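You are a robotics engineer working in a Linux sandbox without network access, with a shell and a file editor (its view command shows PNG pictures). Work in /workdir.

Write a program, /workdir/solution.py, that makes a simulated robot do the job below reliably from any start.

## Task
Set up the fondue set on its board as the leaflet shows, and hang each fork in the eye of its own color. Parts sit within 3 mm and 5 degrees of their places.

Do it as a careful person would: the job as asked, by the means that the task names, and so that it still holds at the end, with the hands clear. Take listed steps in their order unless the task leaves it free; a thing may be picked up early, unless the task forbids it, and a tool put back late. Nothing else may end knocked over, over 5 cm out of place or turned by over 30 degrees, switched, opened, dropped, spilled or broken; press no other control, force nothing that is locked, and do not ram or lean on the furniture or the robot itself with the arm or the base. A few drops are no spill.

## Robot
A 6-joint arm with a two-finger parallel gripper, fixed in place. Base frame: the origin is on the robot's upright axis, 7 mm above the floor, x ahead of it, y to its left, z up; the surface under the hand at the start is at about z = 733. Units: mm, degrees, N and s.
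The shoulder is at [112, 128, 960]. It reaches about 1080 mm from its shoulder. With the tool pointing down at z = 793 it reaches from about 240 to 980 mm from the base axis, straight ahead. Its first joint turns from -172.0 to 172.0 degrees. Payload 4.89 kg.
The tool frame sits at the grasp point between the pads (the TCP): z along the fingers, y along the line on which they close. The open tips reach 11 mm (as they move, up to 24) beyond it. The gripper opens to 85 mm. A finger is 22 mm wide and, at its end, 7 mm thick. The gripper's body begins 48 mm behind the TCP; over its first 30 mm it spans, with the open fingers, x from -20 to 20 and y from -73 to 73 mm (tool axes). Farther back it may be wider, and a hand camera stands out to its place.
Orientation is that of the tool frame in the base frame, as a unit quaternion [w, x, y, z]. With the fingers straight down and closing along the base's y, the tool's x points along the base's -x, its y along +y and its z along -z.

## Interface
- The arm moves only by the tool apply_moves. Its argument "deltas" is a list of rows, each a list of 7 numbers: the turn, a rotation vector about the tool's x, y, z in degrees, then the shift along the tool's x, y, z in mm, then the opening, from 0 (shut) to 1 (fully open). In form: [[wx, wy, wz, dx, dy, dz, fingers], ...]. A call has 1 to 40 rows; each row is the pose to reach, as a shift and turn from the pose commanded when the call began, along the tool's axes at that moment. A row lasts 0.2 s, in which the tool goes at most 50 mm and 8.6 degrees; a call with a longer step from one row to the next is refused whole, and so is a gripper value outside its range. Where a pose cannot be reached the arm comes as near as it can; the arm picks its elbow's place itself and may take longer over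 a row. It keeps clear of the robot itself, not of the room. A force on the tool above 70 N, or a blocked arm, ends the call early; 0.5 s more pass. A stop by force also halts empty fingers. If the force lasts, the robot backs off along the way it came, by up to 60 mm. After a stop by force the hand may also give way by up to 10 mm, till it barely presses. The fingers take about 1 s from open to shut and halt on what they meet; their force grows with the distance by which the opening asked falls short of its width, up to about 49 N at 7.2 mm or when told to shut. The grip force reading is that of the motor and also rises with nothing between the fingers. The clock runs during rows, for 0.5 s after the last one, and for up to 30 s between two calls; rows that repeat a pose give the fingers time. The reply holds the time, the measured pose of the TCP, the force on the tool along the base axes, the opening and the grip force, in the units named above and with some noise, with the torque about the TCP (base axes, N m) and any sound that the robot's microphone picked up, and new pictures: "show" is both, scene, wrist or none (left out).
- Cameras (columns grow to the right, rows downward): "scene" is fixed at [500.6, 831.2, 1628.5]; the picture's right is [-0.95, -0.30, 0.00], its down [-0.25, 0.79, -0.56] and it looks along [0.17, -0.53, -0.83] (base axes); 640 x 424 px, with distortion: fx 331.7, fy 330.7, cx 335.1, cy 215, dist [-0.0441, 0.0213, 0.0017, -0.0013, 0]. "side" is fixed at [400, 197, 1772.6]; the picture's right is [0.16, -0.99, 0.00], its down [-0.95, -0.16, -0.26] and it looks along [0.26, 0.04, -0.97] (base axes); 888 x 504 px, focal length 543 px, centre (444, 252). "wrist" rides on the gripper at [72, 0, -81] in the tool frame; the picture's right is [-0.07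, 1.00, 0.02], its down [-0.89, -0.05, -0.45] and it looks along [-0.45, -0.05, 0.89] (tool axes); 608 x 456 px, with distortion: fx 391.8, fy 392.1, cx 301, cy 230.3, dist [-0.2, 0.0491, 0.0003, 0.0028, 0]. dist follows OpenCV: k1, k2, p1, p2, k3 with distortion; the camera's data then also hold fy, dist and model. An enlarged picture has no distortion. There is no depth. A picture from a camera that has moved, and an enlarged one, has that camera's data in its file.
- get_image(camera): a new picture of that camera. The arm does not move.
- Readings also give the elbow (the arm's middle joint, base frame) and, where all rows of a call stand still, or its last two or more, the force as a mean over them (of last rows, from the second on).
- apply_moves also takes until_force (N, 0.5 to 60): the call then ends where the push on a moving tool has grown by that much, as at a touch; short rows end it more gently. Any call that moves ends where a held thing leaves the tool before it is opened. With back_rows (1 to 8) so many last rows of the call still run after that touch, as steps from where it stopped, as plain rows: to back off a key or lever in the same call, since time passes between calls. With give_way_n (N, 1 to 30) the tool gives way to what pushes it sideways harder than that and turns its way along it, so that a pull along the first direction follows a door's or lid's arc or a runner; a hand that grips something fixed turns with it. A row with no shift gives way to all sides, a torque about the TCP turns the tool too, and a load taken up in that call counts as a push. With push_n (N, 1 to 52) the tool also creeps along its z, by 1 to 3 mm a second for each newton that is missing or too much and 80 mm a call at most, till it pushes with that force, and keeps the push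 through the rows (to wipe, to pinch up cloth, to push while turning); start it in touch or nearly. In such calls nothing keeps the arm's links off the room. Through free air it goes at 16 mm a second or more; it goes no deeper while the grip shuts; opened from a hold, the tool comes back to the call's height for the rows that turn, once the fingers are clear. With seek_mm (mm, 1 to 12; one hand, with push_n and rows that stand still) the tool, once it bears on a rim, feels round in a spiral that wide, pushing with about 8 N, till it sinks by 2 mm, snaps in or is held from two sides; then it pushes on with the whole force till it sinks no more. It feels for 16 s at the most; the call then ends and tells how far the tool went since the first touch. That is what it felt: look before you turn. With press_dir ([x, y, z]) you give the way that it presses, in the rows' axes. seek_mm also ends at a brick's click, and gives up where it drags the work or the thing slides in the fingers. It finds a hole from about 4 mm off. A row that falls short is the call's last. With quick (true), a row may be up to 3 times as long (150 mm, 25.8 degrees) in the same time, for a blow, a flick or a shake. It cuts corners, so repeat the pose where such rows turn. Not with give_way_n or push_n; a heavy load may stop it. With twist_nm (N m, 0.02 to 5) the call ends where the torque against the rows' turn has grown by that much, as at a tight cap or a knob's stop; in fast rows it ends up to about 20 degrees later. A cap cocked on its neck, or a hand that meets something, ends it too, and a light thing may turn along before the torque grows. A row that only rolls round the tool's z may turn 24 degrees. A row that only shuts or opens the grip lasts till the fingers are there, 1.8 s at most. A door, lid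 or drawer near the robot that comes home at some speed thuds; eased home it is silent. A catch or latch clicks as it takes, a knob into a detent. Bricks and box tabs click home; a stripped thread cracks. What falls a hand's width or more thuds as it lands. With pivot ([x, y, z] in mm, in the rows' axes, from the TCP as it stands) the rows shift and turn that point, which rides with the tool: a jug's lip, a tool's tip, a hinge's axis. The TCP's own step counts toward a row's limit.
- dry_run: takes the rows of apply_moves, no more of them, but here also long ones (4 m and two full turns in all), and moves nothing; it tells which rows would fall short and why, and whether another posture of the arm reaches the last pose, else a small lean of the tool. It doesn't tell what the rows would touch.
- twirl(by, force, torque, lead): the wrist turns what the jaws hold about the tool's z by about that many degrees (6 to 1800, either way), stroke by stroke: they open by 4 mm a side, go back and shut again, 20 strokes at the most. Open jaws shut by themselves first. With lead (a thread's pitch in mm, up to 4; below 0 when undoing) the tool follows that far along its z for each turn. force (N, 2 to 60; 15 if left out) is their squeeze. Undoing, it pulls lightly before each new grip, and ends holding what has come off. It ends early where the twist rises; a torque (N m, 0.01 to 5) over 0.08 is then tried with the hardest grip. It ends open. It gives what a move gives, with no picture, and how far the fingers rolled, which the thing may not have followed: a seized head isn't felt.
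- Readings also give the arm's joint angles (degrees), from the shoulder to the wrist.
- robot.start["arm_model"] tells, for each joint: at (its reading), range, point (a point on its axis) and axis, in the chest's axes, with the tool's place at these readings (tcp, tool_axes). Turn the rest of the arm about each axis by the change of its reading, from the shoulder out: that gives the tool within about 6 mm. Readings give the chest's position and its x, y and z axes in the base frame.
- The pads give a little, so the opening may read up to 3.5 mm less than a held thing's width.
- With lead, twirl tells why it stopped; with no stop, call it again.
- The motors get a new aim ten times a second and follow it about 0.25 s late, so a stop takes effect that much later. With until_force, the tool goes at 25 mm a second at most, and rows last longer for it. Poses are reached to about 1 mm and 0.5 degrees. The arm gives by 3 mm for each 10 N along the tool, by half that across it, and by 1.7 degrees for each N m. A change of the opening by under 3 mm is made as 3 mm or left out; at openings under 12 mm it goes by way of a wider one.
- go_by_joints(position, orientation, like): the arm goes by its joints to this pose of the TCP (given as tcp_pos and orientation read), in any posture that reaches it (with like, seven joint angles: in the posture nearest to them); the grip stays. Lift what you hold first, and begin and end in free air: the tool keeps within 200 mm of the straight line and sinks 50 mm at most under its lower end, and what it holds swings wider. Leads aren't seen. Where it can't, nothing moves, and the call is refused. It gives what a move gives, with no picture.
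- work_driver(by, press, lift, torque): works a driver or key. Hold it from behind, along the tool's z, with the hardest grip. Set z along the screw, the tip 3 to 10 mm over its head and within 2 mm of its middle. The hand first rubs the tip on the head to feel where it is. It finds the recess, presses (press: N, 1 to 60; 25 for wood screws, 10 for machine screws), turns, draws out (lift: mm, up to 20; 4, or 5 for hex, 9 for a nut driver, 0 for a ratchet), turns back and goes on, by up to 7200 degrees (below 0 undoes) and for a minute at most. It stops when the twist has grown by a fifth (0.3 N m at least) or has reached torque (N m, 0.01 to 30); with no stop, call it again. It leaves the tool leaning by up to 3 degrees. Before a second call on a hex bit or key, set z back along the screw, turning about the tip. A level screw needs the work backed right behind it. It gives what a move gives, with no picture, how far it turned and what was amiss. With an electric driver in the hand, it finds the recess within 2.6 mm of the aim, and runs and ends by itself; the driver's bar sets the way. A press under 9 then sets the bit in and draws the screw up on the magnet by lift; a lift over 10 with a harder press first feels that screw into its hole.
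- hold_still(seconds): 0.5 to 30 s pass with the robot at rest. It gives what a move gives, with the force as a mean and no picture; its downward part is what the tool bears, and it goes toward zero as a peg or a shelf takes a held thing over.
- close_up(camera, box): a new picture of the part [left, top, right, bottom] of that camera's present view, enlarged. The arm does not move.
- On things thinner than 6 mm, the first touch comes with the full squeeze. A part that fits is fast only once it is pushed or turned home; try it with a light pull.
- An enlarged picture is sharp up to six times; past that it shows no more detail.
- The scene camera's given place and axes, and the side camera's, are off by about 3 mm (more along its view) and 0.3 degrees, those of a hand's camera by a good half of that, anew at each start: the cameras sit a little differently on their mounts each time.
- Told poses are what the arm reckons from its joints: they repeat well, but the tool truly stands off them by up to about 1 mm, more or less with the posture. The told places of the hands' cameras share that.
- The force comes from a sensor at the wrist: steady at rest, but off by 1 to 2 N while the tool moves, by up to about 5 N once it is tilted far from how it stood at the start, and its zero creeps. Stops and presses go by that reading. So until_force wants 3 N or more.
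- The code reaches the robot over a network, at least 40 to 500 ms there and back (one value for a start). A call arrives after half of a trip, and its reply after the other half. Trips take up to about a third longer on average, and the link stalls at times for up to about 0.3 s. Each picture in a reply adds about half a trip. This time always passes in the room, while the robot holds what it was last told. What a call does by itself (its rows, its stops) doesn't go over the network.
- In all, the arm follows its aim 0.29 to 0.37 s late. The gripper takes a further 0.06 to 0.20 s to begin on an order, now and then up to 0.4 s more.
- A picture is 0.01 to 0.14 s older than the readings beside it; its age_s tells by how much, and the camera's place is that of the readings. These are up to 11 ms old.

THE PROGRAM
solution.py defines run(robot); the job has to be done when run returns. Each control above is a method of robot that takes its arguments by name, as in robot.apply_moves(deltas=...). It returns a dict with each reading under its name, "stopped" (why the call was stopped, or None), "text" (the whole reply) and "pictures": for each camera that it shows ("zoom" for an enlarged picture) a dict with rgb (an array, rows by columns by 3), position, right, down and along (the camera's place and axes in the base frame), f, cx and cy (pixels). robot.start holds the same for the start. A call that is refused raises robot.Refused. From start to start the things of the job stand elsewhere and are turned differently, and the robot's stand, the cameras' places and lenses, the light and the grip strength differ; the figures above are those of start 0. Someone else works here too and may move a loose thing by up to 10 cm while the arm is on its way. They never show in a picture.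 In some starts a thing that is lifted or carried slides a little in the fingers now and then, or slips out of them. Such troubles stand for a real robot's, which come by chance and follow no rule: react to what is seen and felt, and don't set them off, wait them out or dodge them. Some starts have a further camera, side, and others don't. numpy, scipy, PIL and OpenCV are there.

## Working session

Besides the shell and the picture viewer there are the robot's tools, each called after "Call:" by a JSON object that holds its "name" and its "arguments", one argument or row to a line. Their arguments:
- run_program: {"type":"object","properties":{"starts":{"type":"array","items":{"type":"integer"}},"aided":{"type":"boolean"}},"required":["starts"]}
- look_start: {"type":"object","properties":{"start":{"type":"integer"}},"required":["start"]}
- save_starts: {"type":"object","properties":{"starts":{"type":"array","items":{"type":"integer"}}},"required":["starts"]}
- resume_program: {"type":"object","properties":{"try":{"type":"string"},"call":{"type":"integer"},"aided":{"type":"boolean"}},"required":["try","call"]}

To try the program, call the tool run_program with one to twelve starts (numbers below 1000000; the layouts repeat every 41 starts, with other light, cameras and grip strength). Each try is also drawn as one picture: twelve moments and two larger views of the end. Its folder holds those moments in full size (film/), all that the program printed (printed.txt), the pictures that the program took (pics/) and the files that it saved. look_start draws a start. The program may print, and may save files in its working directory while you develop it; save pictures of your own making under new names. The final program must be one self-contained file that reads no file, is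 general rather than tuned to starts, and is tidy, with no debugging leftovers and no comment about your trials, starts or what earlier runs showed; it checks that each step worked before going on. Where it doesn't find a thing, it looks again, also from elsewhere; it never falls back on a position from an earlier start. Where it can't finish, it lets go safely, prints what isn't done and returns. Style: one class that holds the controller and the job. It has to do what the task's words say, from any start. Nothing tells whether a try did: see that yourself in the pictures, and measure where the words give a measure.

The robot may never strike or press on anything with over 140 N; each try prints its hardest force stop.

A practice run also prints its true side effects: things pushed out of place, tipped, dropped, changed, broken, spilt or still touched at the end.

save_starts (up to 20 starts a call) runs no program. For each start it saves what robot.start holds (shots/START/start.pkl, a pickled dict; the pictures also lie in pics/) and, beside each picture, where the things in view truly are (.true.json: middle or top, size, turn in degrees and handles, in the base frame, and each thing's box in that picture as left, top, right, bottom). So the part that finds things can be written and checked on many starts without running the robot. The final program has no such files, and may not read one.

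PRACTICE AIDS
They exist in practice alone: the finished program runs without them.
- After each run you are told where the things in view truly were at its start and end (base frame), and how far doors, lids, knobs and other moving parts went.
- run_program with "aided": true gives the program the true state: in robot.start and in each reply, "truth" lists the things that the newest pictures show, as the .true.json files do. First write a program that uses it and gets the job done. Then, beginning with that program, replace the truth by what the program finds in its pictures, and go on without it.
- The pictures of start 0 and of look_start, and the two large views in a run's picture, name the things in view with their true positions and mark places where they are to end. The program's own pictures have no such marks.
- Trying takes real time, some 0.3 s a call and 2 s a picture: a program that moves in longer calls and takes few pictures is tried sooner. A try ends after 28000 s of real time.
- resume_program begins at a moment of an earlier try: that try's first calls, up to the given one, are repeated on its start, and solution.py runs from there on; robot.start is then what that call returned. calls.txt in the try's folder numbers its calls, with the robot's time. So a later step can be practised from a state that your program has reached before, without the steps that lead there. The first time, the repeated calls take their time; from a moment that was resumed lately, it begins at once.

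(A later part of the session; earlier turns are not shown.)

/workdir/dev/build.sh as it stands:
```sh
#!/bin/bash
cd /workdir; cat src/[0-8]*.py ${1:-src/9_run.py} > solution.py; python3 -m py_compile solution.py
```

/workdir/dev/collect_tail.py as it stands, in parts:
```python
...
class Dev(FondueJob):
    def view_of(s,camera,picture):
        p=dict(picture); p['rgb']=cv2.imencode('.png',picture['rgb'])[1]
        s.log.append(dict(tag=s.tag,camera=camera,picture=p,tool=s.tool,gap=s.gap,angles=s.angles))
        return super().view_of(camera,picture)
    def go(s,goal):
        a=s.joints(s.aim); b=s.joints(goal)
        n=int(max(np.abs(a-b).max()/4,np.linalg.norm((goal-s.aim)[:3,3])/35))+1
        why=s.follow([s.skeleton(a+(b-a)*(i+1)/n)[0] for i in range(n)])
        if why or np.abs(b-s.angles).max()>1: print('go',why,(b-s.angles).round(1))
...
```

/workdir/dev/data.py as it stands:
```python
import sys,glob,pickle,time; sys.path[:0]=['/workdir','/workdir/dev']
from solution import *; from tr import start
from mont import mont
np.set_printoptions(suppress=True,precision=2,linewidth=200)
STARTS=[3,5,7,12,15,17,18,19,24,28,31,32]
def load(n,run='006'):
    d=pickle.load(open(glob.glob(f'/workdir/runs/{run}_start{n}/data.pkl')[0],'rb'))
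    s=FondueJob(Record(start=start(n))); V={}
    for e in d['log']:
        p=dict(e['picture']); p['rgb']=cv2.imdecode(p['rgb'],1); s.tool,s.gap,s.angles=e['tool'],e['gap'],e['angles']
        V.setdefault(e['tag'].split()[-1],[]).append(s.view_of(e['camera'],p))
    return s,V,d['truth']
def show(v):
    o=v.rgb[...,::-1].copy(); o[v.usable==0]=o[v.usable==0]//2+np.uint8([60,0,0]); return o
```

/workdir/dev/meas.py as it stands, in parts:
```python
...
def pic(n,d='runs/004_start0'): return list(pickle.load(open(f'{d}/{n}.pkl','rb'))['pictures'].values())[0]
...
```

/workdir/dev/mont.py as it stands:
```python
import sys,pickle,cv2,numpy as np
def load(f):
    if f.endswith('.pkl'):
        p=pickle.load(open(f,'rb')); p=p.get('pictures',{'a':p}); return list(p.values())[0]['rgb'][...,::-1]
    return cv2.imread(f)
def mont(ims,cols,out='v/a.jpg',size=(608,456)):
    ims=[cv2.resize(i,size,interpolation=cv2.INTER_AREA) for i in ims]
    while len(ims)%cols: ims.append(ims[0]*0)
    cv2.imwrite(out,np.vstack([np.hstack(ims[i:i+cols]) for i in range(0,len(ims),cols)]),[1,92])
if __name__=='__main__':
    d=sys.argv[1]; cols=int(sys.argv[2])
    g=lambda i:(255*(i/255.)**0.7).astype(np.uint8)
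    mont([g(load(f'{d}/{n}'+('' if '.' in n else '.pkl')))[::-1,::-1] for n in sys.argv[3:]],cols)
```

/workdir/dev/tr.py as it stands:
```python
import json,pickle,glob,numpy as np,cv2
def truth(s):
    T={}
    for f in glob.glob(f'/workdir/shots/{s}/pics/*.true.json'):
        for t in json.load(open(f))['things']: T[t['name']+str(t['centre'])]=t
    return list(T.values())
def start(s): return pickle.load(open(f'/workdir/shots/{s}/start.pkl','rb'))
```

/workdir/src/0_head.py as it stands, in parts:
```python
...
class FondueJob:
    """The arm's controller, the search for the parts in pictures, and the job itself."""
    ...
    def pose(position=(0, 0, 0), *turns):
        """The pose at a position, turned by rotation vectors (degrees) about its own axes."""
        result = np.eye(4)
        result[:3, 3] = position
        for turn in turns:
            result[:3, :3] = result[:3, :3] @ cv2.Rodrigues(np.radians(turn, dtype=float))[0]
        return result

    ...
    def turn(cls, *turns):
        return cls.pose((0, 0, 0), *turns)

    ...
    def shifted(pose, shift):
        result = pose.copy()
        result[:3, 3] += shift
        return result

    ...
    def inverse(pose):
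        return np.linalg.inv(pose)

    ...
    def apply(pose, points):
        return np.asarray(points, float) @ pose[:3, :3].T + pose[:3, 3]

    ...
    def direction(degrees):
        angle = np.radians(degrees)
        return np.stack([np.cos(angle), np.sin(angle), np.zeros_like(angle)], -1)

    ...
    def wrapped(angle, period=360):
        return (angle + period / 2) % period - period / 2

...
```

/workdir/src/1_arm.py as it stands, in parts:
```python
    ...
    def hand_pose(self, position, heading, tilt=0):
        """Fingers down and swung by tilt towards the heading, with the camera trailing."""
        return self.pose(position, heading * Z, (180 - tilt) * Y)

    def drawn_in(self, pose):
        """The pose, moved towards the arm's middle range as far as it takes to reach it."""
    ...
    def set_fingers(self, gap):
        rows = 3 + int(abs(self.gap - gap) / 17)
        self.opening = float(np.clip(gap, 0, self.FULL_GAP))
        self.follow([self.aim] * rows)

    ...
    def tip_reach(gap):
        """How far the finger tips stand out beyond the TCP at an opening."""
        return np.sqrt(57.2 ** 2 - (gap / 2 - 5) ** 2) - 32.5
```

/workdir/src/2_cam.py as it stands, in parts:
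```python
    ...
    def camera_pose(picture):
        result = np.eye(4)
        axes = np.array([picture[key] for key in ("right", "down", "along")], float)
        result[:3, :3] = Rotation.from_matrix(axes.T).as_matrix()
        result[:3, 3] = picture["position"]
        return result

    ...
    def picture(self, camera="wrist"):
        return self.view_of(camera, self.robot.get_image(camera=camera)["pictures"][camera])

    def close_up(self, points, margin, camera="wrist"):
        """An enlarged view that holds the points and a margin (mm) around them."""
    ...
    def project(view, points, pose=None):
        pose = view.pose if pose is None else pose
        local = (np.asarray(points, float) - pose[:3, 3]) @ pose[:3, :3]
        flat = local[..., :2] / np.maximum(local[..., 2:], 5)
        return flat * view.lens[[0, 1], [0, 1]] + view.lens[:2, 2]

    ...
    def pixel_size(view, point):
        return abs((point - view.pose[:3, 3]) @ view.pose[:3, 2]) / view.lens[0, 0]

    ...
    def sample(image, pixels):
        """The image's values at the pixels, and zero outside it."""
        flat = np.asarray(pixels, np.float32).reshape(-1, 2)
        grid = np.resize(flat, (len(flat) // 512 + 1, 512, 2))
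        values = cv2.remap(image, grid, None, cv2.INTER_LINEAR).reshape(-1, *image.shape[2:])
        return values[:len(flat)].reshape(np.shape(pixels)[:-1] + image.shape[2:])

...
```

View /workdir/v/a.jpg

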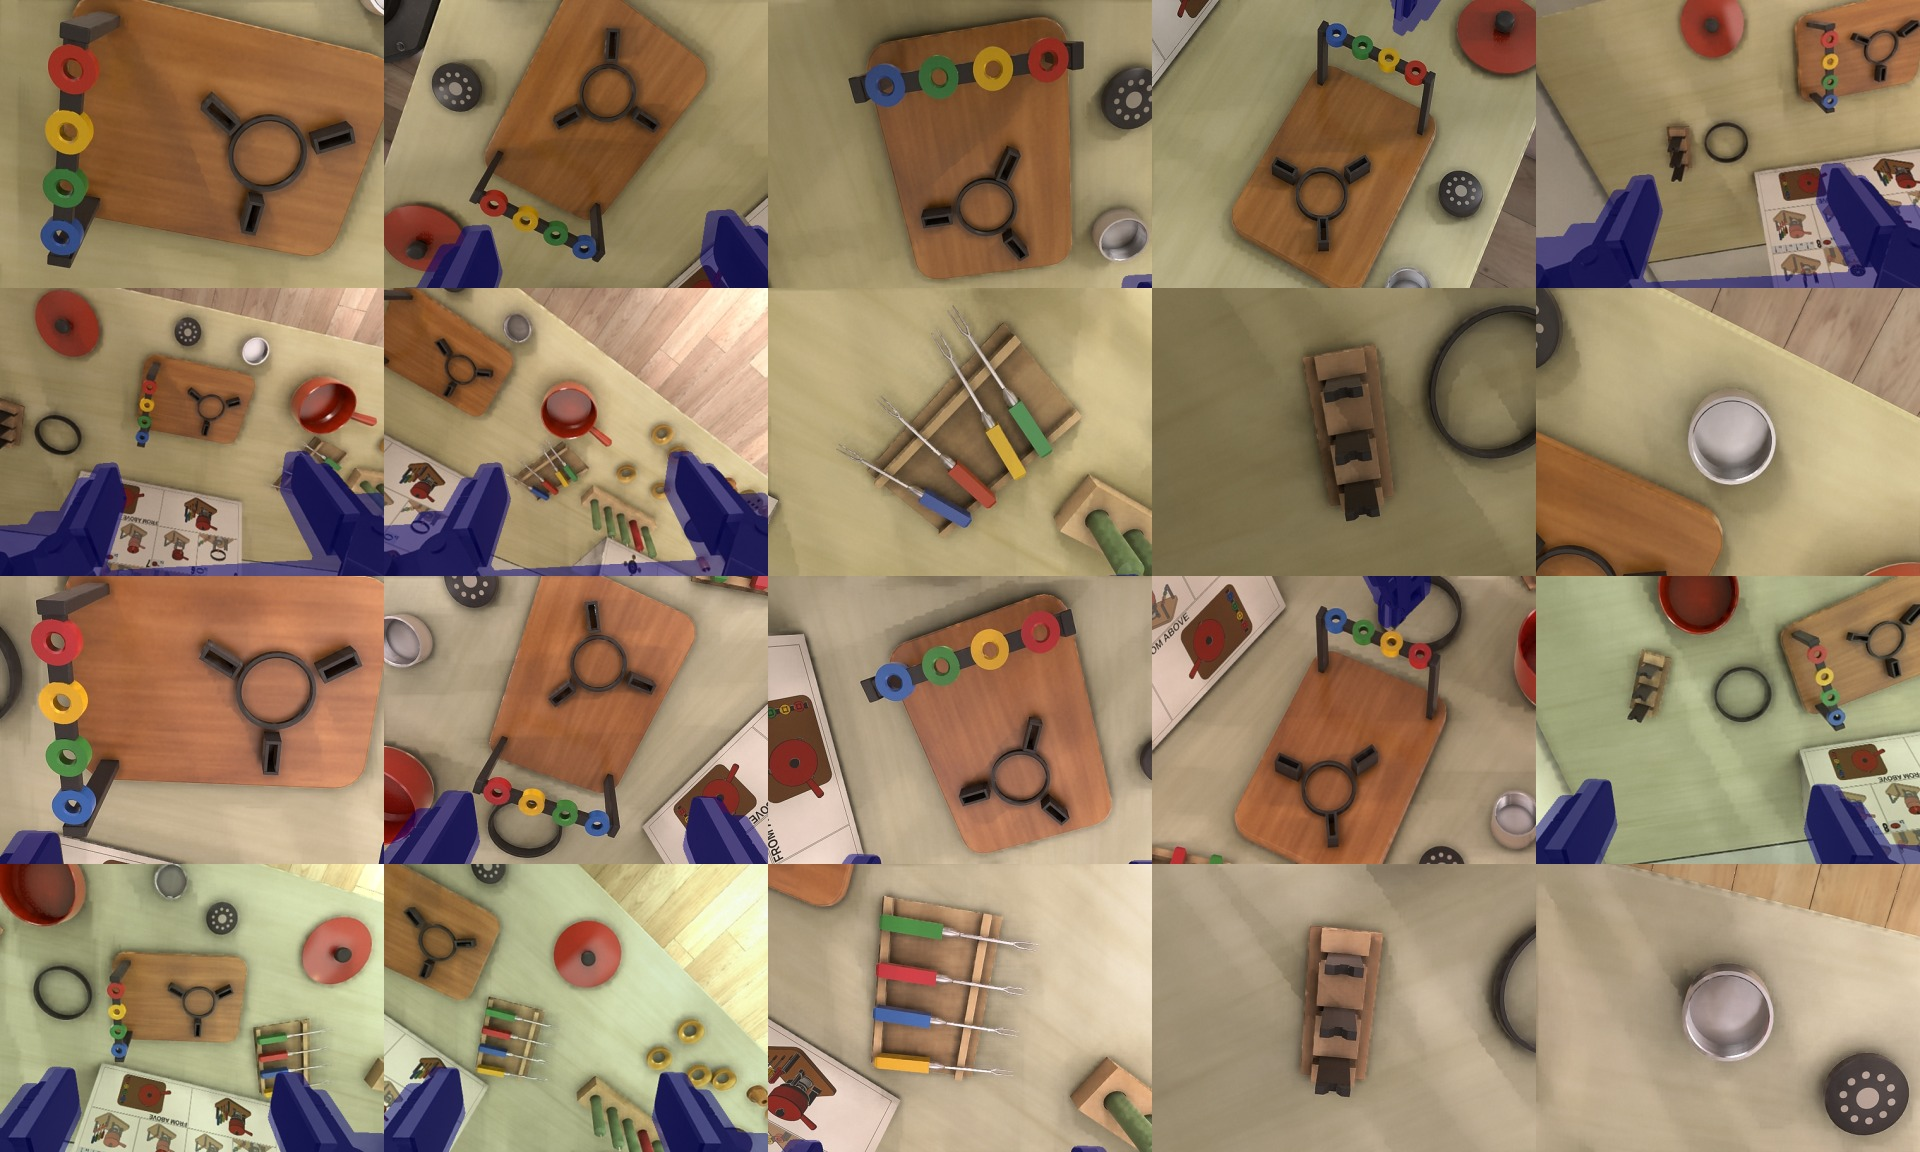

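```bash
cd /workdir; cat > src/4_fit.py <<'E'
    # ------------------------------------------------------------------ fitting shapes to views

    def tone_map(self, view, tone):
        """How well each pixel of a view matches a tone, from 0 to 1."""
        if tone not in view.maps:
            smooth = cv2.GaussianBlur(view.rgb.astype(np.float32), (0, 0), 0.8)
            hue, saturation, value = cv2.split(cv2.cvtColor(smooth, cv2.COLOR_RGB2HSV))
            level = max(float(np.percentile(value[::4, ::4], 65)), 40)
            if tone == "rgb":
                result = smooth / level
            elif tone in ("dark", "light"):
                around = cv2.blur(cv2.dilate(cv2.blur(value, (5, 5)), np.ones((61, 61))), (61, 61))
                share = value / np.clip(around, 0.6 * level, 1.1 * level)
                result = (np.clip((0.75 - share if tone == "dark" else share - 0.55) / 0.25, 0, 1)
                          * np.clip((0.55 - saturation) / 0.2, 0, 1))
            else:
                middle, width, least = self.HUES[tone]
                result = (np.clip(3 - 3 * np.abs(self.wrapped(hue - middle)) / width, 0, 1)
                          * np.clip((saturation - least) / 0.15, 0, 1)
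                          * np.clip((value * saturation / level - 0.08) / 0.08, 0, 1))
            view.maps[tone] = result.astype(np.float32)
        return view.maps[tone]

    def paint(self, view, camera, bodies):
        """A picture of the bodies, given as (shape, corners), with a number for each tone."""
        polygons, depths, tones = [], [], []
        size = np.array(view.usable.shape[::-1])
        for shape, corners in bodies:
            flat = self.project(view, corners, camera)[shape.faces]
            local = self.apply(self.inverse(camera), corners)[shape.faces]
            shown = (self.facing(flat) & (local[..., 2].min(1) > 10)
                     & np.all((flat.max(1) > 0) & (flat.min(1) < size), 1))
            polygons.extend((flat[shown] * 16).round().astype(np.int32))
            depths.extend(np.linalg.norm(local[shown].mean(1), axis=1))
            tones.extend(shape.tones[shown].tolist())
        labels = np.zeros(view.usable.shape, np.uint8)
        for i in np.argsort(depths)[::-1]:
            cv2.fillConvexPoly(labels, polygons[i], tones[i], cv2.LINE_8, 4)
        return labels

    @staticmethod
    def facing(quads):
        a, b = quads[:, 2] - quads[:, 0], quads[:, 3] - quads[:, 1]
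        return a[:, 0] * b[:, 1] - a[:, 1] * b[:, 0] < -1e-6

    def outline(self, view, camera, shape, corners, others):
        """Points along the visible outline of a shape, with their outward normals."""
        flat = self.project(view, corners, camera)
        front = self.facing(flat[shape.faces])
        left, right = front[shape.edges[:, 2]], front[shape.edges[:, 3]]
        chosen = (left != right) | (shape.creases & left)
        ends = np.where(left[:, None], shape.edges[:, :2], shape.edges[:, 1::-1])[chosen]
        spans = flat[ends[:, 1]] - flat[ends[:, 0]]
        lengths = np.minimum(np.linalg.norm(spans, axis=1), 2000)
        total = np.cumsum(lengths)
        spacing = np.clip(lengths.sum() / 300, 1.5, 5)
        marks = np.arange(spacing / 2, lengths.sum() - 1e-3, spacing)
        edge = np.searchsorted(total, marks)
        share = (1 - (total[edge] - marks) / lengths[edge])[:, None]
        ends = ends[edge]
        pixels = self.project(view, corners[ends[:, 0]] * (1 - share)
                              + corners[ends[:, 1]] * share, camera)
        normals = spans[edge, ::-1] * (-1, 1) / np.linalg.norm(spans[edge], axis=1, keepdims=True)
        tones = shape.tones[shape.edges[chosen, 2]][edge]
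        labels = self.paint(view, camera, [(shape, corners), *others])
        keep = self.sample(labels, (pixels - 1.2 * normals).round()) == tones
        for offset in (2, 3.5):
            keep &= (shape.creases[chosen][edge]
                     | (self.sample(labels, (pixels + offset * normals).round()) != tones))
        for offset in (-4, 4):
            keep &= self.sample(view.usable, (pixels + offset * normals).round()) > 0
        return Record(ends=ends[keep], share=share[keep], pixels=pixels[keep],
                      normals=normals[keep], tones=tones[keep], spacing=spacing)

    def find_edges(self, view, line, reach):
        """For each point of an outline: how far off the picture's edge lies, and its strength."""
        steps = np.arange(-int(reach) - 4, int(reach) + 5)
        spots = line.pixels[:, None] + steps[:, None] * line.normals[:, None]
        along = line.normals[:, None, ::-1] * (1.2, -1.2)
        colours = sum(self.sample(self.tone_map(view, "rgb"), spots + side * along)
                      for side in (-1, 0, 1)) / 3
        slope = np.gradient(colours, axis=1)
        strength = np.linalg.norm(slope, axis=2)
        weight = np.ones_like(strength)
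        for index in np.unique(line.tones):
            rows, tone = line.tones == index, self.TONES[index]
            if tone == "dark":
                strength[rows] = np.maximum(np.gradient(colours[rows].max(2), axis=1), 0) * 1.5
            elif tone in self.HUES:
                match = self.sample(self.tone_map(view, tone), spots[rows])
                weight[rows] = np.clip(0.1 + np.roll(match, 2, 1)
                                       - 0.7 * np.roll(match, -3, 1), 0.02, 1)
        usable = ndimage.minimum_filter1d(self.sample(view.usable, spots.round()), 7, axis=1)
        before, after = np.roll(strength, 1, 1), np.roll(strength, -1, 1)
        peaks = (strength >= before) & (strength > after) & (np.abs(steps) <= reach) & (usable > 0)
        rated = strength * weight * peaks
        best = np.arange(len(spots)), np.argmax(np.sqrt(rated) * np.exp(-(steps / reach) ** 2), 1)
        curve = np.maximum(2 * strength[best] - before[best] - after[best], 1e-6)
        fraction = np.clip((after[best] - before[best]) / (2 * curve), -0.5, 0.5)
        return steps[best[1]] + fraction, rated[best]

    def adjust(self, views, shape, model, spread, reaches, others=()):
        """Finds the numbers with which a model's outline lies on the edges in the views.

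        The model turns the numbers into the shape's corners and the cameras' poses. The numbers
        are expected within spread of zero, and edges are sought over the reaches (mm) in turn.
        """
        spread = np.asarray(spread, float)
        basis = np.diag(spread)[spread > 0]
        state, normal = np.zeros(len(basis)), np.eye(len(basis))
        nothing = Record(values=0 * spread, doubt=spread, support=0.0, supports=[0.0] * len(views),
                         seen=[0.0] * len(views))

        def offsets(state):
            corners, cameras = model(state @ basis)
            return np.concatenate([
                np.sum((self.project(view, corners[line.ends[:, 0]] * (1 - line.share)
                                     + corners[line.ends[:, 1]] * line.share, camera)
                        - line.pixels) * line.normals, 1)
                for view, camera, line in zip(views, cameras, lines)])

        for reach in reaches:
            corners, cameras = model(state @ basis)
            lines = [self.outline(view, camera, shape, corners, others)
                     for view, camera in zip(views, cameras)]
            counts = [len(line.pixels) for line in lines]
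            if sum(counts) < 12:
                return nothing
            sizes = [max(self.pixel_size(view, corners.mean(0)), 0.04) for view in views]
            found, strength = np.concatenate(
                [self.find_edges(view, line, np.clip(reach / size, 2.5, 60))
                 for view, line, size in zip(views, lines, sizes) if len(line.pixels)], axis=1)
            size = np.repeat(sizes, counts)
            trust = np.clip(strength / 0.05 - 0.1, 0, 1)
            probe = offsets(state)
            slopes = np.stack([offsets(state + 1e-3 * unit) - probe
                               for unit in np.eye(len(state))], 1) / 1e-3
            change = np.zeros_like(state)
            for slack in (1, 0.6, 0.4, 0.3, 0.25):
                misfit = found - slopes @ change
                weight = trust / (1 + (misfit / np.maximum(slack * reach / size, 0.7)) ** 2) ** 2
                weighted = slopes.T * weight / (1 + 0.15 / size) ** 2
                normal = weighted @ slopes + np.eye(len(state))
                change = np.linalg.solve(normal, weighted @ found - state)
            state = state + change
        good = (np.abs(found - slopes @ change) < 0.8 + 0.3 / size) & (strength > 0.02)
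        return Record(values=state @ basis, support=good.mean(),
                      doubt=np.sqrt(np.diag(np.linalg.inv(normal))) @ basis,
                      supports=[part.mean() if len(part) else 0.0
                                for part in np.split(good, np.cumsum(counts)[:-1])],
                      seen=[len(line.pixels) * line.spacing * size
                            for line, size in zip(lines, sizes)])

    def body(self, kind, pose):
        shape = self.shapes[kind]
        return shape, self.apply(pose, shape.corners * self.scale)

    def fit(self, views, kind, pose, spread, reaches, others=(), axes=None):
        """Refines a part's pose by shifts and turns, within spread, along the given axes."""
        if axes is None:
            axes = self.pose(pose[:3, 3])
        local = self.inverse(axes) @ pose

        def moved(values):
            return axes @ self.pose(values[:3], values[3:]) @ local

        def model(values):
            return self.body(kind, moved(values))[1], [view.pose for view in views]

        result = self.adjust(views, self.shapes[kind], model, spread, reaches, others)
        result.pose = moved(result.values)
        return result

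E
cat > src/3_shapes.py <<'E'
    # ------------------------------------------------------------------ shapes

    HUES = {"red": (358, 24, 0.22), "yellow": (46, 17, 0.42), "green": (125, 55, 0.27),
            "blue": (222, 40, 0.2), "wood": (24, 22, 0.3)}    # hue, its spread, least saturation
    TONES = (None, "dark", "steel", "light", *HUES)

    @classmethod
    def loft(cls, rings, tone, creases=()):
        """A surface of quads through rings of corners; creases are rings that show as lines."""
        count, around = np.shape(rings)[:2]
        index = np.arange(count * around).reshape(count, around)
        onward = np.roll(index, -1, 1)
        faces = np.stack([index[:-1], onward[:-1], onward[1:], index[1:]], -1).reshape(-1, 4)
        level = np.stack([index[1:-1], onward[1:-1], index[1:-1], index[:-2]], -1).reshape(-1, 4)
        upright = np.stack([onward[:-1], onward[1:], index[:-1], onward[:-1]], -1).reshape(-1, 4)
        return Record(corners=np.reshape(rings, (-1, 3)), faces=faces, edges=np.r_[level, upright],
                      tones=np.full(len(faces), cls.TONES.index(tone)),
                      creases=np.r_[np.isin(level[:, 0] // around, creases),
                                    np.zeros(len(upright), bool)])

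    @classmethod
    def lathe(cls, profile, tone, at=np.eye(4), sides=48, creases=()):
        """A round body from its (radius, height) profile."""
        circle = cls.direction(np.arange(sides) * 360 / sides)
        return cls.loft([cls.apply(at, r * circle + z * Z) for r, z in profile], tone, creases)

    @classmethod
    def block(cls, profile, tone, at=np.eye(4)):
        """A square body from its (half length, half width, height) profile."""
        square = np.array([(1, 1, 1), (-1, 1, 1), (-1, -1, 1), (1, -1, 1)])
        profile = [(0, 0, profile[0][2]), *profile, (0, 0, profile[-1][2])]
        return cls.loft([cls.apply(at, square * ring) for ring in profile], tone)

    @staticmethod
    def joined(*pieces):
        corners = np.cumsum([0] + [len(piece.corners) for piece in pieces])
        faces = np.cumsum([0] + [len(piece.faces) for piece in pieces])
        return Record(
            corners=np.concatenate([piece.corners for piece in pieces]),
            faces=np.concatenate([piece.faces + c for piece, c in zip(pieces, corners)]),
            edges=np.concatenate([piece.edges + (c, c, f, f)
                                  for piece, c, f in zip(pieces, corners, faces)]),
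            tones=np.concatenate([piece.tones for piece in pieces]),
            creases=np.concatenate([piece.creases for piece in pieces]))

E
dev/build.sh dev/collect_tail.py
cat >> dev/data.py <<'E'
def overlay(s,v,shape,corners,cam=None,others=(),o=None):
    o=(255*(v.rgb[...,::-1]/255)**.75).astype(np.uint8).copy() if o is None else o
    L=s.outline(v,v.pose if cam is None else cam,shape,corners,others)
    for p in L.pixels.round().astype(int): o[p[1],p[0]]=(255,255,0); o[p[1],p[0]-1]=(255,255,0)
    return o
E
cat > dev/m3.py <<'E'
from data import *
names='top sock_top sock_r sock_l sock_w seat_o seat_i seat_h eye_x eye_top eye_h eye_r hole post_y post_a post_b post_top'.split()
D0=np.array([14,36,52,16,6.5,32,28,20,98,114,10,13,4.7,72,8,5,116.])
def board(s,D):
    top,st,sr,sl,sw,so,si,sh,ex,et,eh,er,ho,py,pa,pb,pt=D
    P=[s.lathe([(si+1,top),(so,top),(so,sh),(si+1,sh),(si,sh-1.5),(si,top),(si+1,top)],'dark',s.pose(-40*X))]
    P+=[s.block([(sl,sw,top),(sl,sw,st)],'dark',s.pose(-40*X+sr*s.direction(a),a*Z)) for a in (90,210,330)]
    P+=[s.lathe([(8,et-eh),(er,et-eh),(er,et),(ho+1.3,et),(ho,et-1.3),(ho,et-eh),(8,et-eh)],c,s.pose((ex,y,0)),24) for c,y in zip(('red','yellow','green','blue'),(-54,-18,18,54))]
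    P+=[s.block([(pa,pb,z) for z in np.linspace(top,pt,6)],'dark',s.pose((ex,y,0))) for y in(-py,py)]
    return s.joined(*P)
def calib(s,views,B,k,free):
    def model(x):
        return s.apply(B@s.pose(x[:3],x[3]*Z),(board(s,D0+x[11:]) if free else sh).corners*(k+x[4])),[v.told@s.pose(x[5:8],x[8:11]) for v in views]
    sh=board(s,D0)
    r=s.adjust(views,sh,model,[3,3,3,1,.003,1.2,1.2,2,.15,.15,.15]+[free]*len(D0),(5,3,1.5,.8,.6)); return r,model,sh
if __name__=='__main__':
  A=[]
  for n in STARTS:
    s,V,T=load(n); b=[t for t in T if 'board' in t['name']][0]; B=s.pose((*b['centre'][:2],b['foot_top_z'][0]),b['yaw']*Z)
    r,model,sh=calib(s,V['board'][:3],B,b['size'][0]/250,1); print(n,round(r.support,2),r.values[:11]*np.r_[1,1,1,1,100,np.ones(6)]); A.append(D0+r.values[11:])
  print(r.doubt[:11])
  for a,m,d in zip(names,np.mean(A,0),np.std(A,0)): print(a,m.round(2),d.round(2),end='; ')
  c,cams=model(r.values); mont([overlay(s,v,sh,c,k) for v,k in zip(V['board'],cams)],3)
E
time python3 dev/m3.py
```

```text
3 0.9 [ 0.75 -0.24  2.49  0.08 -0.1   0.15 -1.81 -1.99 -0.11  0.04  0.06]
5 0.9 [ 0.92 -0.1  -1.32 -0.42  0.07 -0.74  1.86  1.36 -0.08 -0.05 -0.  ]
7 0.92 [-0.04 -0.09  1.28  0.15  0.01 -0.56 -0.1   0.09 -0.12  0.09  0.07]
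12 0.9 [-0.57 -0.26  1.1   0.52 -0.02 -0.49 -0.74 -0.35  0.   -0.04  0.01]
15 0.89 [-0.89  1.18 -0.05  0.09 -0.03 -0.07 -0.6  -0.77  0.03  0.01 -0.  ]
17 0.9 [ 1.8  -0.14 -0.35 -0.59 -0.1  -1.82 -1.03 -0.96 -0.03 -0.1   0.08]
18 0.93 [-0.81  0.37 -1.28 -0.02  0.06 -1.16  1.44  1.12 -0.27 -0.07 -0.02]
19 0.94 [-0.8   1.26 -0.28 -0.41  0.03  1.62  1.1   1.13 -0.11  0.06 -0.03]
24 0.91 [ 0.37  0.6   1.51  0.12  0.19 -1.84  1.72  2.56 -0.11 -0.05  0.02]
28 0.91 [ 1.59  0.38  0.75 -0.01 -0.09 -1.36 -1.27 -1.51 -0.05 -0.01  0.05]
31 0.9 [ 0.2   0.26 -1.81  0.29 -0.04  0.2   0.52 -0.21 -0.    0.01  0.01]
32 0.9 [ 0.7  -0.7  -0.12 -0.51  0.08 -2.53  1.19  1.69 -0.17  0.05  0.08]
[0.08 0.04 1.67 0.15 0.   0.34 0.71 1.42 0.05 0.07 0.13]
top 14.9 0.07; sock_top 34.65 0.19; sock_r 51.97 0.05; sock_l 15.29 0.03; sock_w 6.36 0.03; seat_o 32.05 0.03; seat_i 27.77 0.04; seat_h 21.41 0.13; eye_x 97.94 0.08; eye_top 114.64 0.22; eye_h 9.8 0.21; eye_r 13.06 0.02; hole 5.23 0.04; post_y 72.97 0.05; post_a 7.7 0.05; post_b 3.71 0.03; post_top 114.42 0.17; 
real	0m5.815s
user	0m9.180s
sys	0m0.289s
```

View /workdir/v/a.jpg

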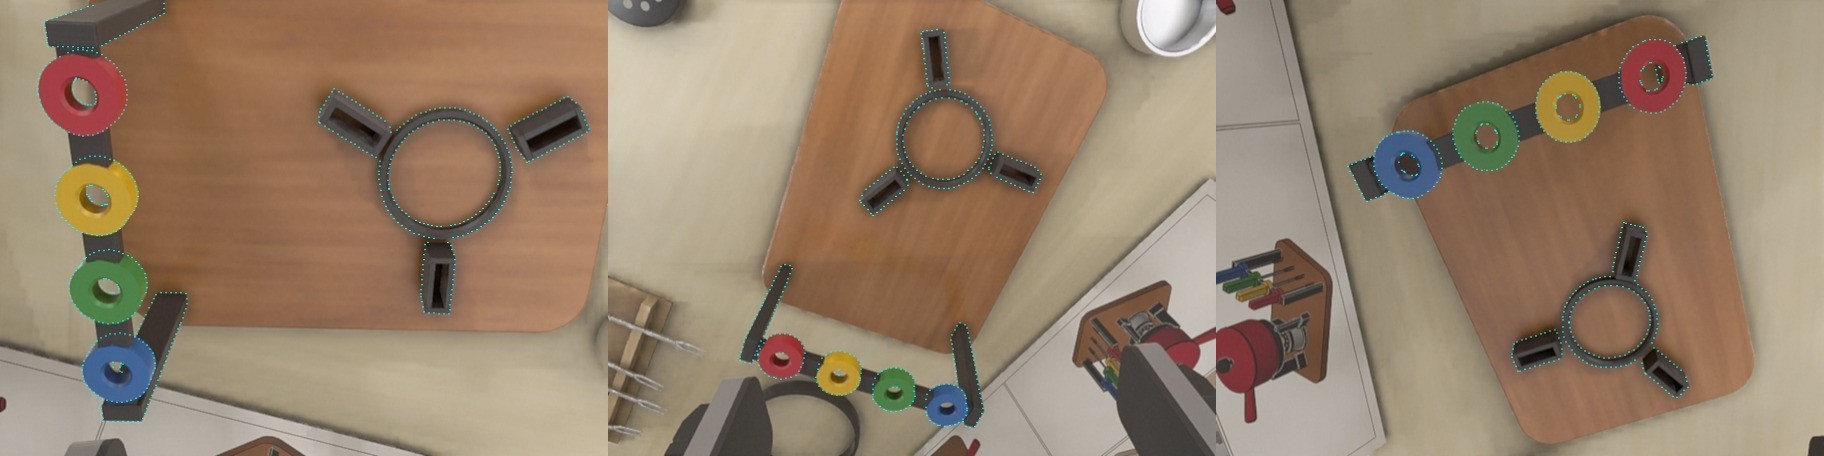

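```bash
cd /workdir
cat > dev/m4.py <<'E'
from data import *
import m3
m3.D0=np.array([16,36,52,15.35,6.38,32,27.75,22.3,98,116,10,13,5.2,73,7.8,3.8,116.])
from meas import pic
from tr import truth
def cup(s,R,h,ri,c): return s.lathe([(0,0),(R-c,0),(R,c),(R,h),(ri+1,h),(ri,h-1),(ri,3),(0,3)],'steel',creases=(3,5))
def cover(s,R,h,f): return s.lathe([(0,0),(23,0),(23,f),(R,f),(R,h),(0,h)],'dark')
def ring(s,R,r,h): return s.lathe([(52,0),(R,0),(R,h),(r,h),(r,0),(52,0)],'dark')
def pot(s,R,h,rb,zb,z0,el,L,r0,r1,c): return s.joined(s.lathe([(0,0),(48,0),(48,6),(rb-5,zb-5),(rb,zb),(R,h),(R-3,h),(R-4,12),(0,12)],'red'),s.lathe([(0,0),(r0,0),(r1,L-c),(r1-c,L),(0,L)],'red',s.pose((60,0,z0),(90-el)*Y),16))
def lid(s,R,z0,z1,zd,kr,k0,k1,kt): return s.joined(s.lathe([(0,0),(56,0),(56,z0),(R,z0),(R,z1),(30,zd-2),(0,zd)],'red'),s.lathe([(0,zd),(7,zd),(7,k0-5),(kr,k0),(kr,k1),(kr-3,kt),(0,kt)],'dark',sides=24))
def leg(s,w,t,h,nz,nw,cw,cz):
    pr=[(-w,0),(w,0),(w,20),(w,45),(w,h),(cw,h),(nw,cz),(nw,nz),(-nw,nz),(-nw,cz),(-cw,h),(-w,h),(-w,45),(-w,20)]
    P=[s.block([(w,t,z) for z in np.linspace(0,nz,7)],'dark')]
    for a in(0,180):
        rg=lambda x,z:[(w,t,z),(x,t,z),(x,-t,z),(w,-t,z)]
        P.append(s.loft([s.apply(s.turn(a*Z),r) for r in (rg(nw,nz),rg(nw,cz),rg(cw,h),[(9,0,h)]*4)],'dark'))
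    return s.joined(*P)
def fork(s,col,w,L,c,fr,f1,f2,sr,t0,t1,tw,tl):
    P=[s.block([(w,w,0),(w,w,L/2),(w,w,L-c),(w-2,w-2,L)],col),s.lathe([(0,-t0),(sr,-t0),(sr,-f2),(fr,-f1),(fr,0),(0,0)],'steel',sides=12)]
    P+=[s.lathe([(0,-tl),(.5,-tl),(.8,-t1),(0,-t1)],'steel',s.pose(x*X),6) for x in(-tw,tw)]
    return s.joined(*P)
M=dict(cup=(cup,[27,28,24,1]),cover=(cover,[27,17,7]),ring=(ring,[54,50,16]),pot=(pot,[61.5,63,60,14,48,8,66,8,10.5,2.5]),lid=(lid,[62,8,11,20,13,28,37,39]),leg=(leg,[12,3,80,72,2.5,6,75]),fork=(fork,[6.5,55,3,4.3,7,15,1.7,73,78,2.6,95]))
def run(s,V,T,k,z0,out,ims):
    for t in T:
        n=t['name'].split()[-1]
        if n not in M or n not in V: continue
        f,D=M[n]; D=np.array(D,float); c=np.array(t['centre']); P=s.pose((*c[:2],z0),t['yaw']*Z); pre=()
        if n=='pot': P=P@s.pose(31.7*k*X,180*Z)
        if n=='leg': P[2,3]+=5*k
        if n=='fork': P=s.pose(c,t['yaw']*Z,t['tilt']*X)@s.pose(20*k*Z); pre=(t['name'].split()[0],)
        best=None
        for Q in ([P,P@s.pose(63.4*k*X,180*Z)] if n=='pot' else [P]):
            model=lambda x,Q=Q:(s.apply(s.pose(Q[:3,3]+x[:3],x[3]*Z)@s.pose(-Q[:3,3])@Q,f(s,*pre,*(D+x[4:])).corners*k),[v.pose for v in V[n]])
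            sh=f(s,*pre,*D); r=s.adjust(V[n],sh,model,[1,1,.4,1]+[1.5]*len(D),(4,3,2,1,.7))
            if best is None or r.support>best[0].support: best=r,model
        r,model=best
        out.setdefault(n,[]).append(np.r_[r.support,r.values[:4],D+r.values[4:]])
        if ims is not None:
            for v in V[n]: ims[id(v)]=overlay(s,v,sh,model(r.values)[0],o=ims.get(id(v)))
def prep(s,V,T):
    b=[t for t in T if 'board' in t['name']][0]; B=s.pose((*b['centre'][:2],b['foot_top_z'][0]),b['yaw']*Z); k=b['size'][0]/250
    r,_,_=m3.calib(s,[v for v in V['board'] if v.camera=='wrist'],B,k,0); x=r.values
    for vs in V.values():
        for v in vs: v.pose=v.told@s.pose(x[5:8],x[8:11])
    return k+x[4],B[2,3]+x[2]
s=FondueJob(Record(start=start(0))); g=lambda *a:[s.view_of('wrist',pic(n)) for n in a]
V=dict(board=g('sock_top','eyes_top','sock_side','eyes_side'),cup=g('cup'),cover=g('cover'),ring=g('ring'),pot=g('pot_side','pot_top'),lid=g('lid_side'),leg=g('legs_top','legs_side'),fork=g('forks_top','forks_side'))
T=truth(0); out={}; ims={}; k,z0=prep(s,V,T); print(k,z0); run(s,V,T,k,z0,out,ims)
for n,v in out.items(): print(n,np.mean(v,0))
mont([ims[id(v)][::-1,::-1] for v in V['cup']+V['pot'][:1]+V['lid']+V['leg'][1:]+V['fork']],3)
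out={}
for n in STARTS:
    s,V,T=load(n); run(s,V,T,*prep(s,V,T),out,None)
for n,v in out.items(): print(n,np.median(v,0))
E
time python3 dev/m4.py
```

```text
0.9469218782794868 733.2944136727544
cup [ 0.68 -0.02  1.68  0.33  0.04 25.94 27.07 24.19 -1.56]
cover [ 1.    0.51  0.59  0.06  0.01 27.07 14.33  5.33]
leg [ 0.69  0.03  0.36 -0.28  0.05 11.92  2.89 78.81 70.35  3.02  6.46 74.16]
ring [ 0.98  0.57  0.05  0.08  0.18 54.   50.27 14.9 ]
pot [ 0.9  -1.07  0.06 -0.45  0.21 61.03 59.77 59.73 13.57 43.41  7.89 65.83  7.77 10.75  4.22]
lid [ 0.94 -0.37 -0.67 -0.26 -0.18 61.89  6.51  8.83 20.   12.88 25.16 35.48 38.12]
fork [ 0.86  2.2  -0.17 -0.27 -0.17  6.56 57.57  3.1   3.25  7.09 14.86  1.23 72.68 78.    2.58 94.26]
cup [ 0.89  0.26 -0.17  0.01  0.   27.04 27.59 24.83  1.44]
cover [ 0.96 -0.01 -0.14 -0.   -0.   26.84 16.78  7.13]
leg [ 0.76  0.22 -0.08  0.04 -0.01 12.01  2.8  79.67 72.47  2.83  6.11 74.94]
ring [ 0.84  0.08  0.1  -0.    0.03 53.94 50.06 14.58]
pot [ 0.89 -0.03 -0.53 -0.36 -0.2  60.76 60.49 60.   14.23 45.87  6.83 65.02  7.77 10.47  3.82]
lid [ 0.99 -0.19 -0.   -0.02 -0.02 61.69  8.92 10.37 20.   12.76 28.   36.49 39.  ]
fork [ 0.89  1.42  0.02  0.06  0.06  6.51 57.02  3.04  3.46  7.15 15.2   1.25 73.   78.05  2.65 95.02]
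real	0m11.866s
user	0m11.848s
sys	0m0.375s
```

View /workdir/v/a.jpg

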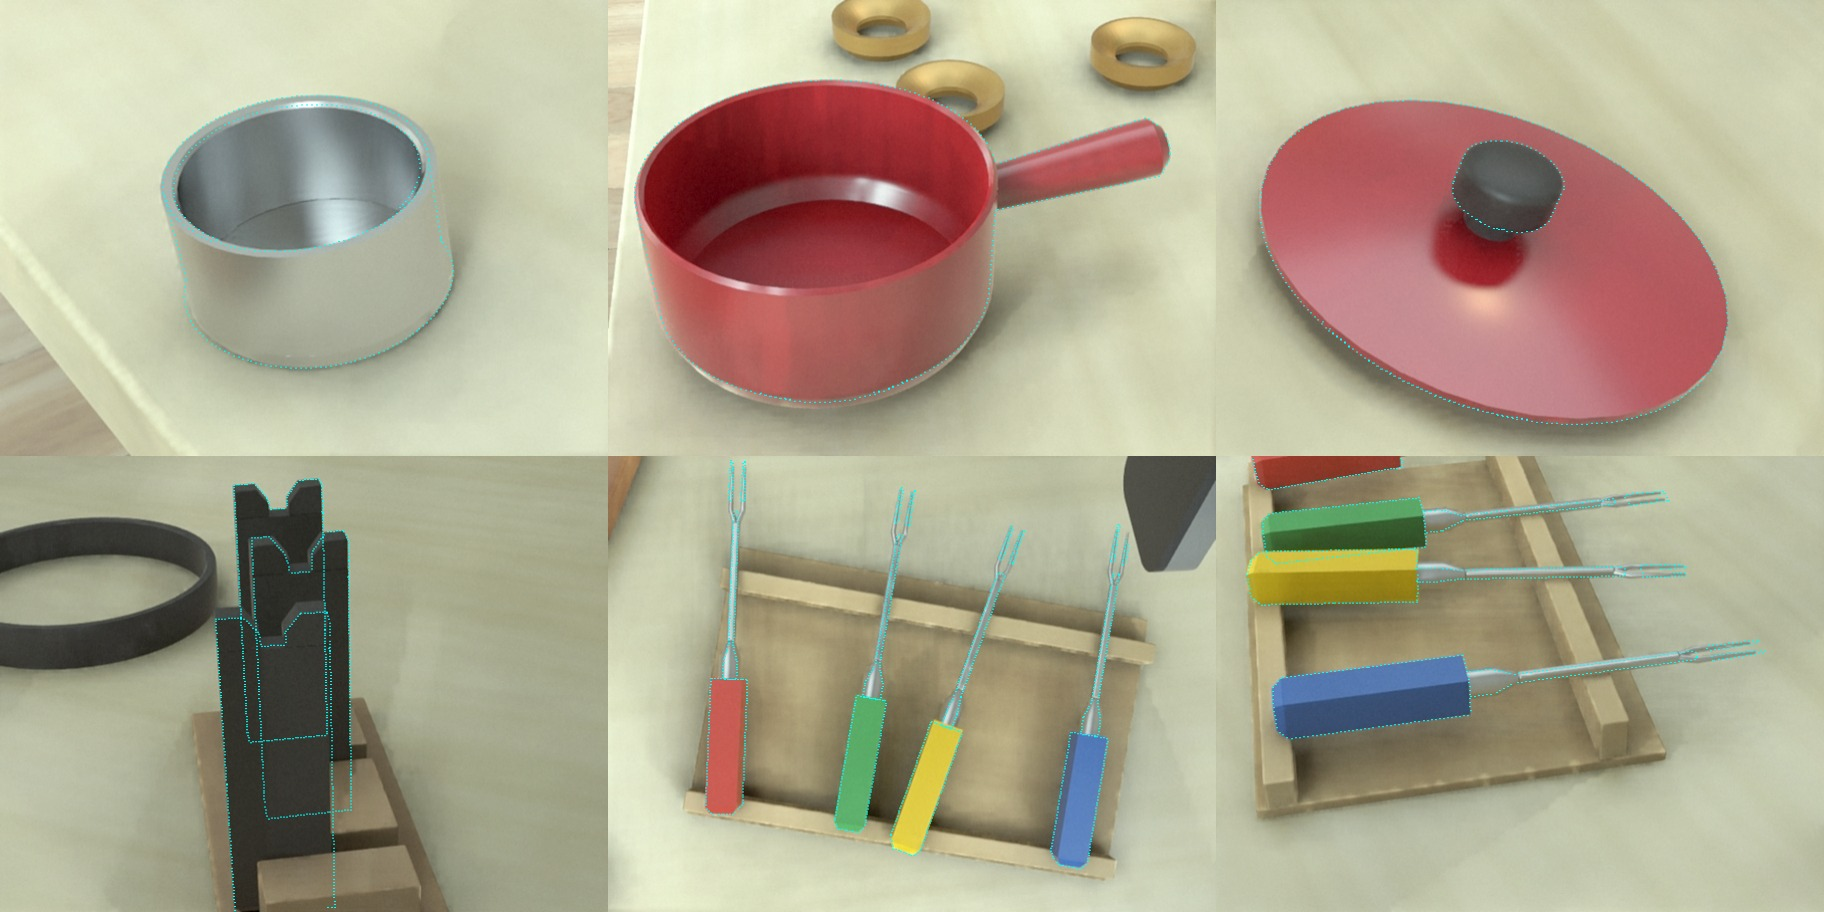

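```bash
cd /workdir; sed -n '1,/^def run/p' dev/collect_tail.py > dev/t_prof.py; cat >> dev/t_prof.py <<'E'
    s=Dev(robot); s.log=[]; s.table=733; s.tag=''
    side=s.camera_pose(robot.start['pictures']['side'])
    for n,p,h,gap,op in [('cup',(517,378,745),30,51,70),('cover',(536,231,741),30,51,70),('ring',(871,49+49.3,736),0,5,25),('leg',(742,-100,785),-58,6,22),('lid',(748,589,757),40,25,45),('pot',(535.5+8,655.7-56,770),8,5,25)]:
        g=s.hand_pose(np.array(p)+Z*s.tip_reach(gap),h); up=s.drawn_in(s.shifted(g,200*Z))
        s.go(up); s.set_fingers(op); s.line(s.shifted(g,40*Z)); s.line(g,8); s.set_fingers(0); print(n,'gap',s.gap,s.force)
        s.line(s.shifted(g,40*Z)); s.line(up); r=robot.hold_still(seconds=1); print(n,r['contact_force'],r.get('mean force'),r['torque'],r['grasp_force'],r['finger_gap'])
        s.tag=n+'_w'; s.picture()
        s.go(s.hand_pose((650,197,1250),10,90+25)); s.tag=n; s.close_up(s.apply(s.tool,[(0,{'pot':55,'ring':-50}.get(n,0),30)]),{'cup':35,'cover':35,'leg':45}.get(n,68),'side')
        s.go(up); s.line(s.shifted(g,40*Z)); print(s.line(s.shifted(g,-5*Z),2,until_force=5),(s.tool-g)[:3,3],s.force); s.set_fingers(op); print((s.tool-g)[:3,3],s.force);s.line(s.shifted(g,40*Z)); s.line(up)
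    pickle.dump(dict(log=s.log,truth=[]),open('data.pkl','wb'))
E
dev/build.sh dev/t_prof.py
```

```text
(no output)
```

Call:
{"name": "run_program", "arguments": {
  "starts": [0],
  "aided": true
}}

```text
start 0: the program crashed; ended at 190 s after 68 calls; force stops 0; side effects: none; picture: runs/007_start0/film.png
truly, at the start (base frame, mm): fondue board middle [712.0, 311.0, 788.0], turned 66.0 degrees; burner cup middle [517.0, 378.0, 746.0], turned -168.0 degrees; burner cover middle [536.0, 231.0, 741.0], turned 95.0 degrees; stand leg middle [742.0, -100.0, 775.0], turned 122.0 degrees; stand leg middle [780.0, -88.0, 775.0], turned 124.0 degrees; stand leg middle [811.0, -66.0, 775.0], turned 124.0 degrees; stand ring middle [871.0, 49.0, 740.0], turned -106.0 degrees; fondue pot middle [566.0, 660.0, 763.0], turned -172.0 degrees; pot lid middle [748.0, 589.0, 751.0], turned 85.0 degrees; green fondue fork middle [621.0, 83.0, 752.0], turned -103.0 degrees; red fondue fork middle [632.0, 143.0, 752.0], turned -95.0 degrees; blue fondue fork middle [600.0, -7.0, 752.0], turned -103.0 degrees; yellow fondue fork middle [607.0, 50.0, 752.0], turned -113.0 degrees; fork rest middle [596.0, 65.0, 742.0], turned -103.0 degrees; leg rack middle [780.0, -88.0, 743.0], turned 34.0 degrees
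truly, at the end (base frame, mm): fondue board middle [712.0, 311.0, 788.0], turned 66.0 degrees; burner cup middle [516.0, 378.0, 746.0], turned -167.0 degrees; burner cover middle [535.0, 231.0, 741.0], turned 95.0 degrees; stand leg middle [742.0, -99.0, 775.0], turned 122.0 degrees; stand leg middle [780.0, -88.0, 775.0], turned 124.0 degrees; stand leg middle [811.0, -66.0, 775.0], turned 124.0 degrees; stand ring middle [871.0, 49.0, 740.0], turned -106.0 degrees; fondue pot middle [566.0, 660.0, 763.0], turned -172.0 degrees; pot lid middle [748.0, 589.0, 751.0], turned 85.0 degrees; green fondue fork middle [621.0, 83.0, 752.0], turned -103.0 degrees; red fondue fork middle [632.0, 143.0, 752.0], turned -95.0 degrees; blue fondue fork middle [600.0, -7.0, 752.0], turned -103.0 degrees; yellow fondue fork middle [607.0, 50.0, 752.0], turned -113.0 degrees; leg rack middle [780.0, -88.0, 743.0], turned 34.0 degrees; fork rest middle [596.0, 65.0, 742.0], turned -103.0 degrees
cup gap 50.2 [ 0.77  0.05 -0.27]
cup [0.0, -0.3, -0.8] [0.03, -0.34, -0.92] [0.05, -0.01, -0.03] 47.0 50.2
stopped in row 22: the force on the tool changed by as much as was asked; the commanded pose now lies on the row's line, as far along as the tool got [-0.4        0.2        0.3997191] [ 0.5 -0.7  0.1]
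[-0.4        0.2        0.3997191] [ 0.49 -0.41  0.17]
cover gap 50.8 [0.26 0.04 0.73]
cover [0.2, -0.7, -1.1] [0.2, -0.62, -0.99] [0.11, 0.01, -0.04] 47.0 50.8
stopped in row 23: the force on the tool changed by as much as was asked; the commanded pose now lies on the row's line, as far along as the tool got [-0.6       -0.1       -0.3002809] [0.6 0.1 0.9]
[-0.7       -0.1       -0.3002809] [0.41 0.   0.57]
ring gap 5.0 [ 0.69 -0.65  0.96]
ring [0.3, -0.6, -1.5] [0.47, -0.76, -1.48] [0.16, 0.04, -0.03] 46.0 5.0
stopped in row 23: the force on the tool changed by as much as was asked; the commanded pose now lies on the row's line, as far along as the tool got [ 1.         -0.3        -0.14534102] [ 0.7 -0.2  0.7]
[ 0.         -0.8        -0.24534102] [ 0.49 -0.35  0.55]
leg gap 5.6 [ 0.45 -0.24  0.8 ]
leg [0.7, -0.3, -0.5] [0.7, -0.22, -0.46] [0.05, 0.11, -0.01] 47.2 5.6
stopped in row 23: the force on the tool changed by as much as was asked; the commanded pose now lies on the row's line, as far along as the tool got [ 0.4        -0.3         0.13497573] [ 0.5 -0.4  1. ]
[ 0.4        -0.3         0.13497573] [ 0.28 -0.34  0.92]
Traceback (most recent call last):
  File "solution.py", line 567, in run
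    s.go(up); s.set_fingers(op); s.line(s.shifted(g,40*Z)); s.line(g,8); s.set_fingers(0); print(n,'gap',s.gap,s.force)
    ~~~~^^^^
  File "solution.py", line 559, in go
    n=int(max(np.abs(a-b).max()/4,np.linalg.norm((goal-s.aim)[:3,3])/35))+1
                     ~^~
TypeError: unsupported operand type(s) for -: 'float' and 'NoneType'
```

```bash
cd /workdir; sed -i 's/a=s.joints(s.aim); b=s.joints(goal)/a=s.angles; b=s.joints(goal,3)/' dev/t_prof.py dev/collect_tail.py; dev/build.sh dev/t_prof.py
```

```text
(no output)
```

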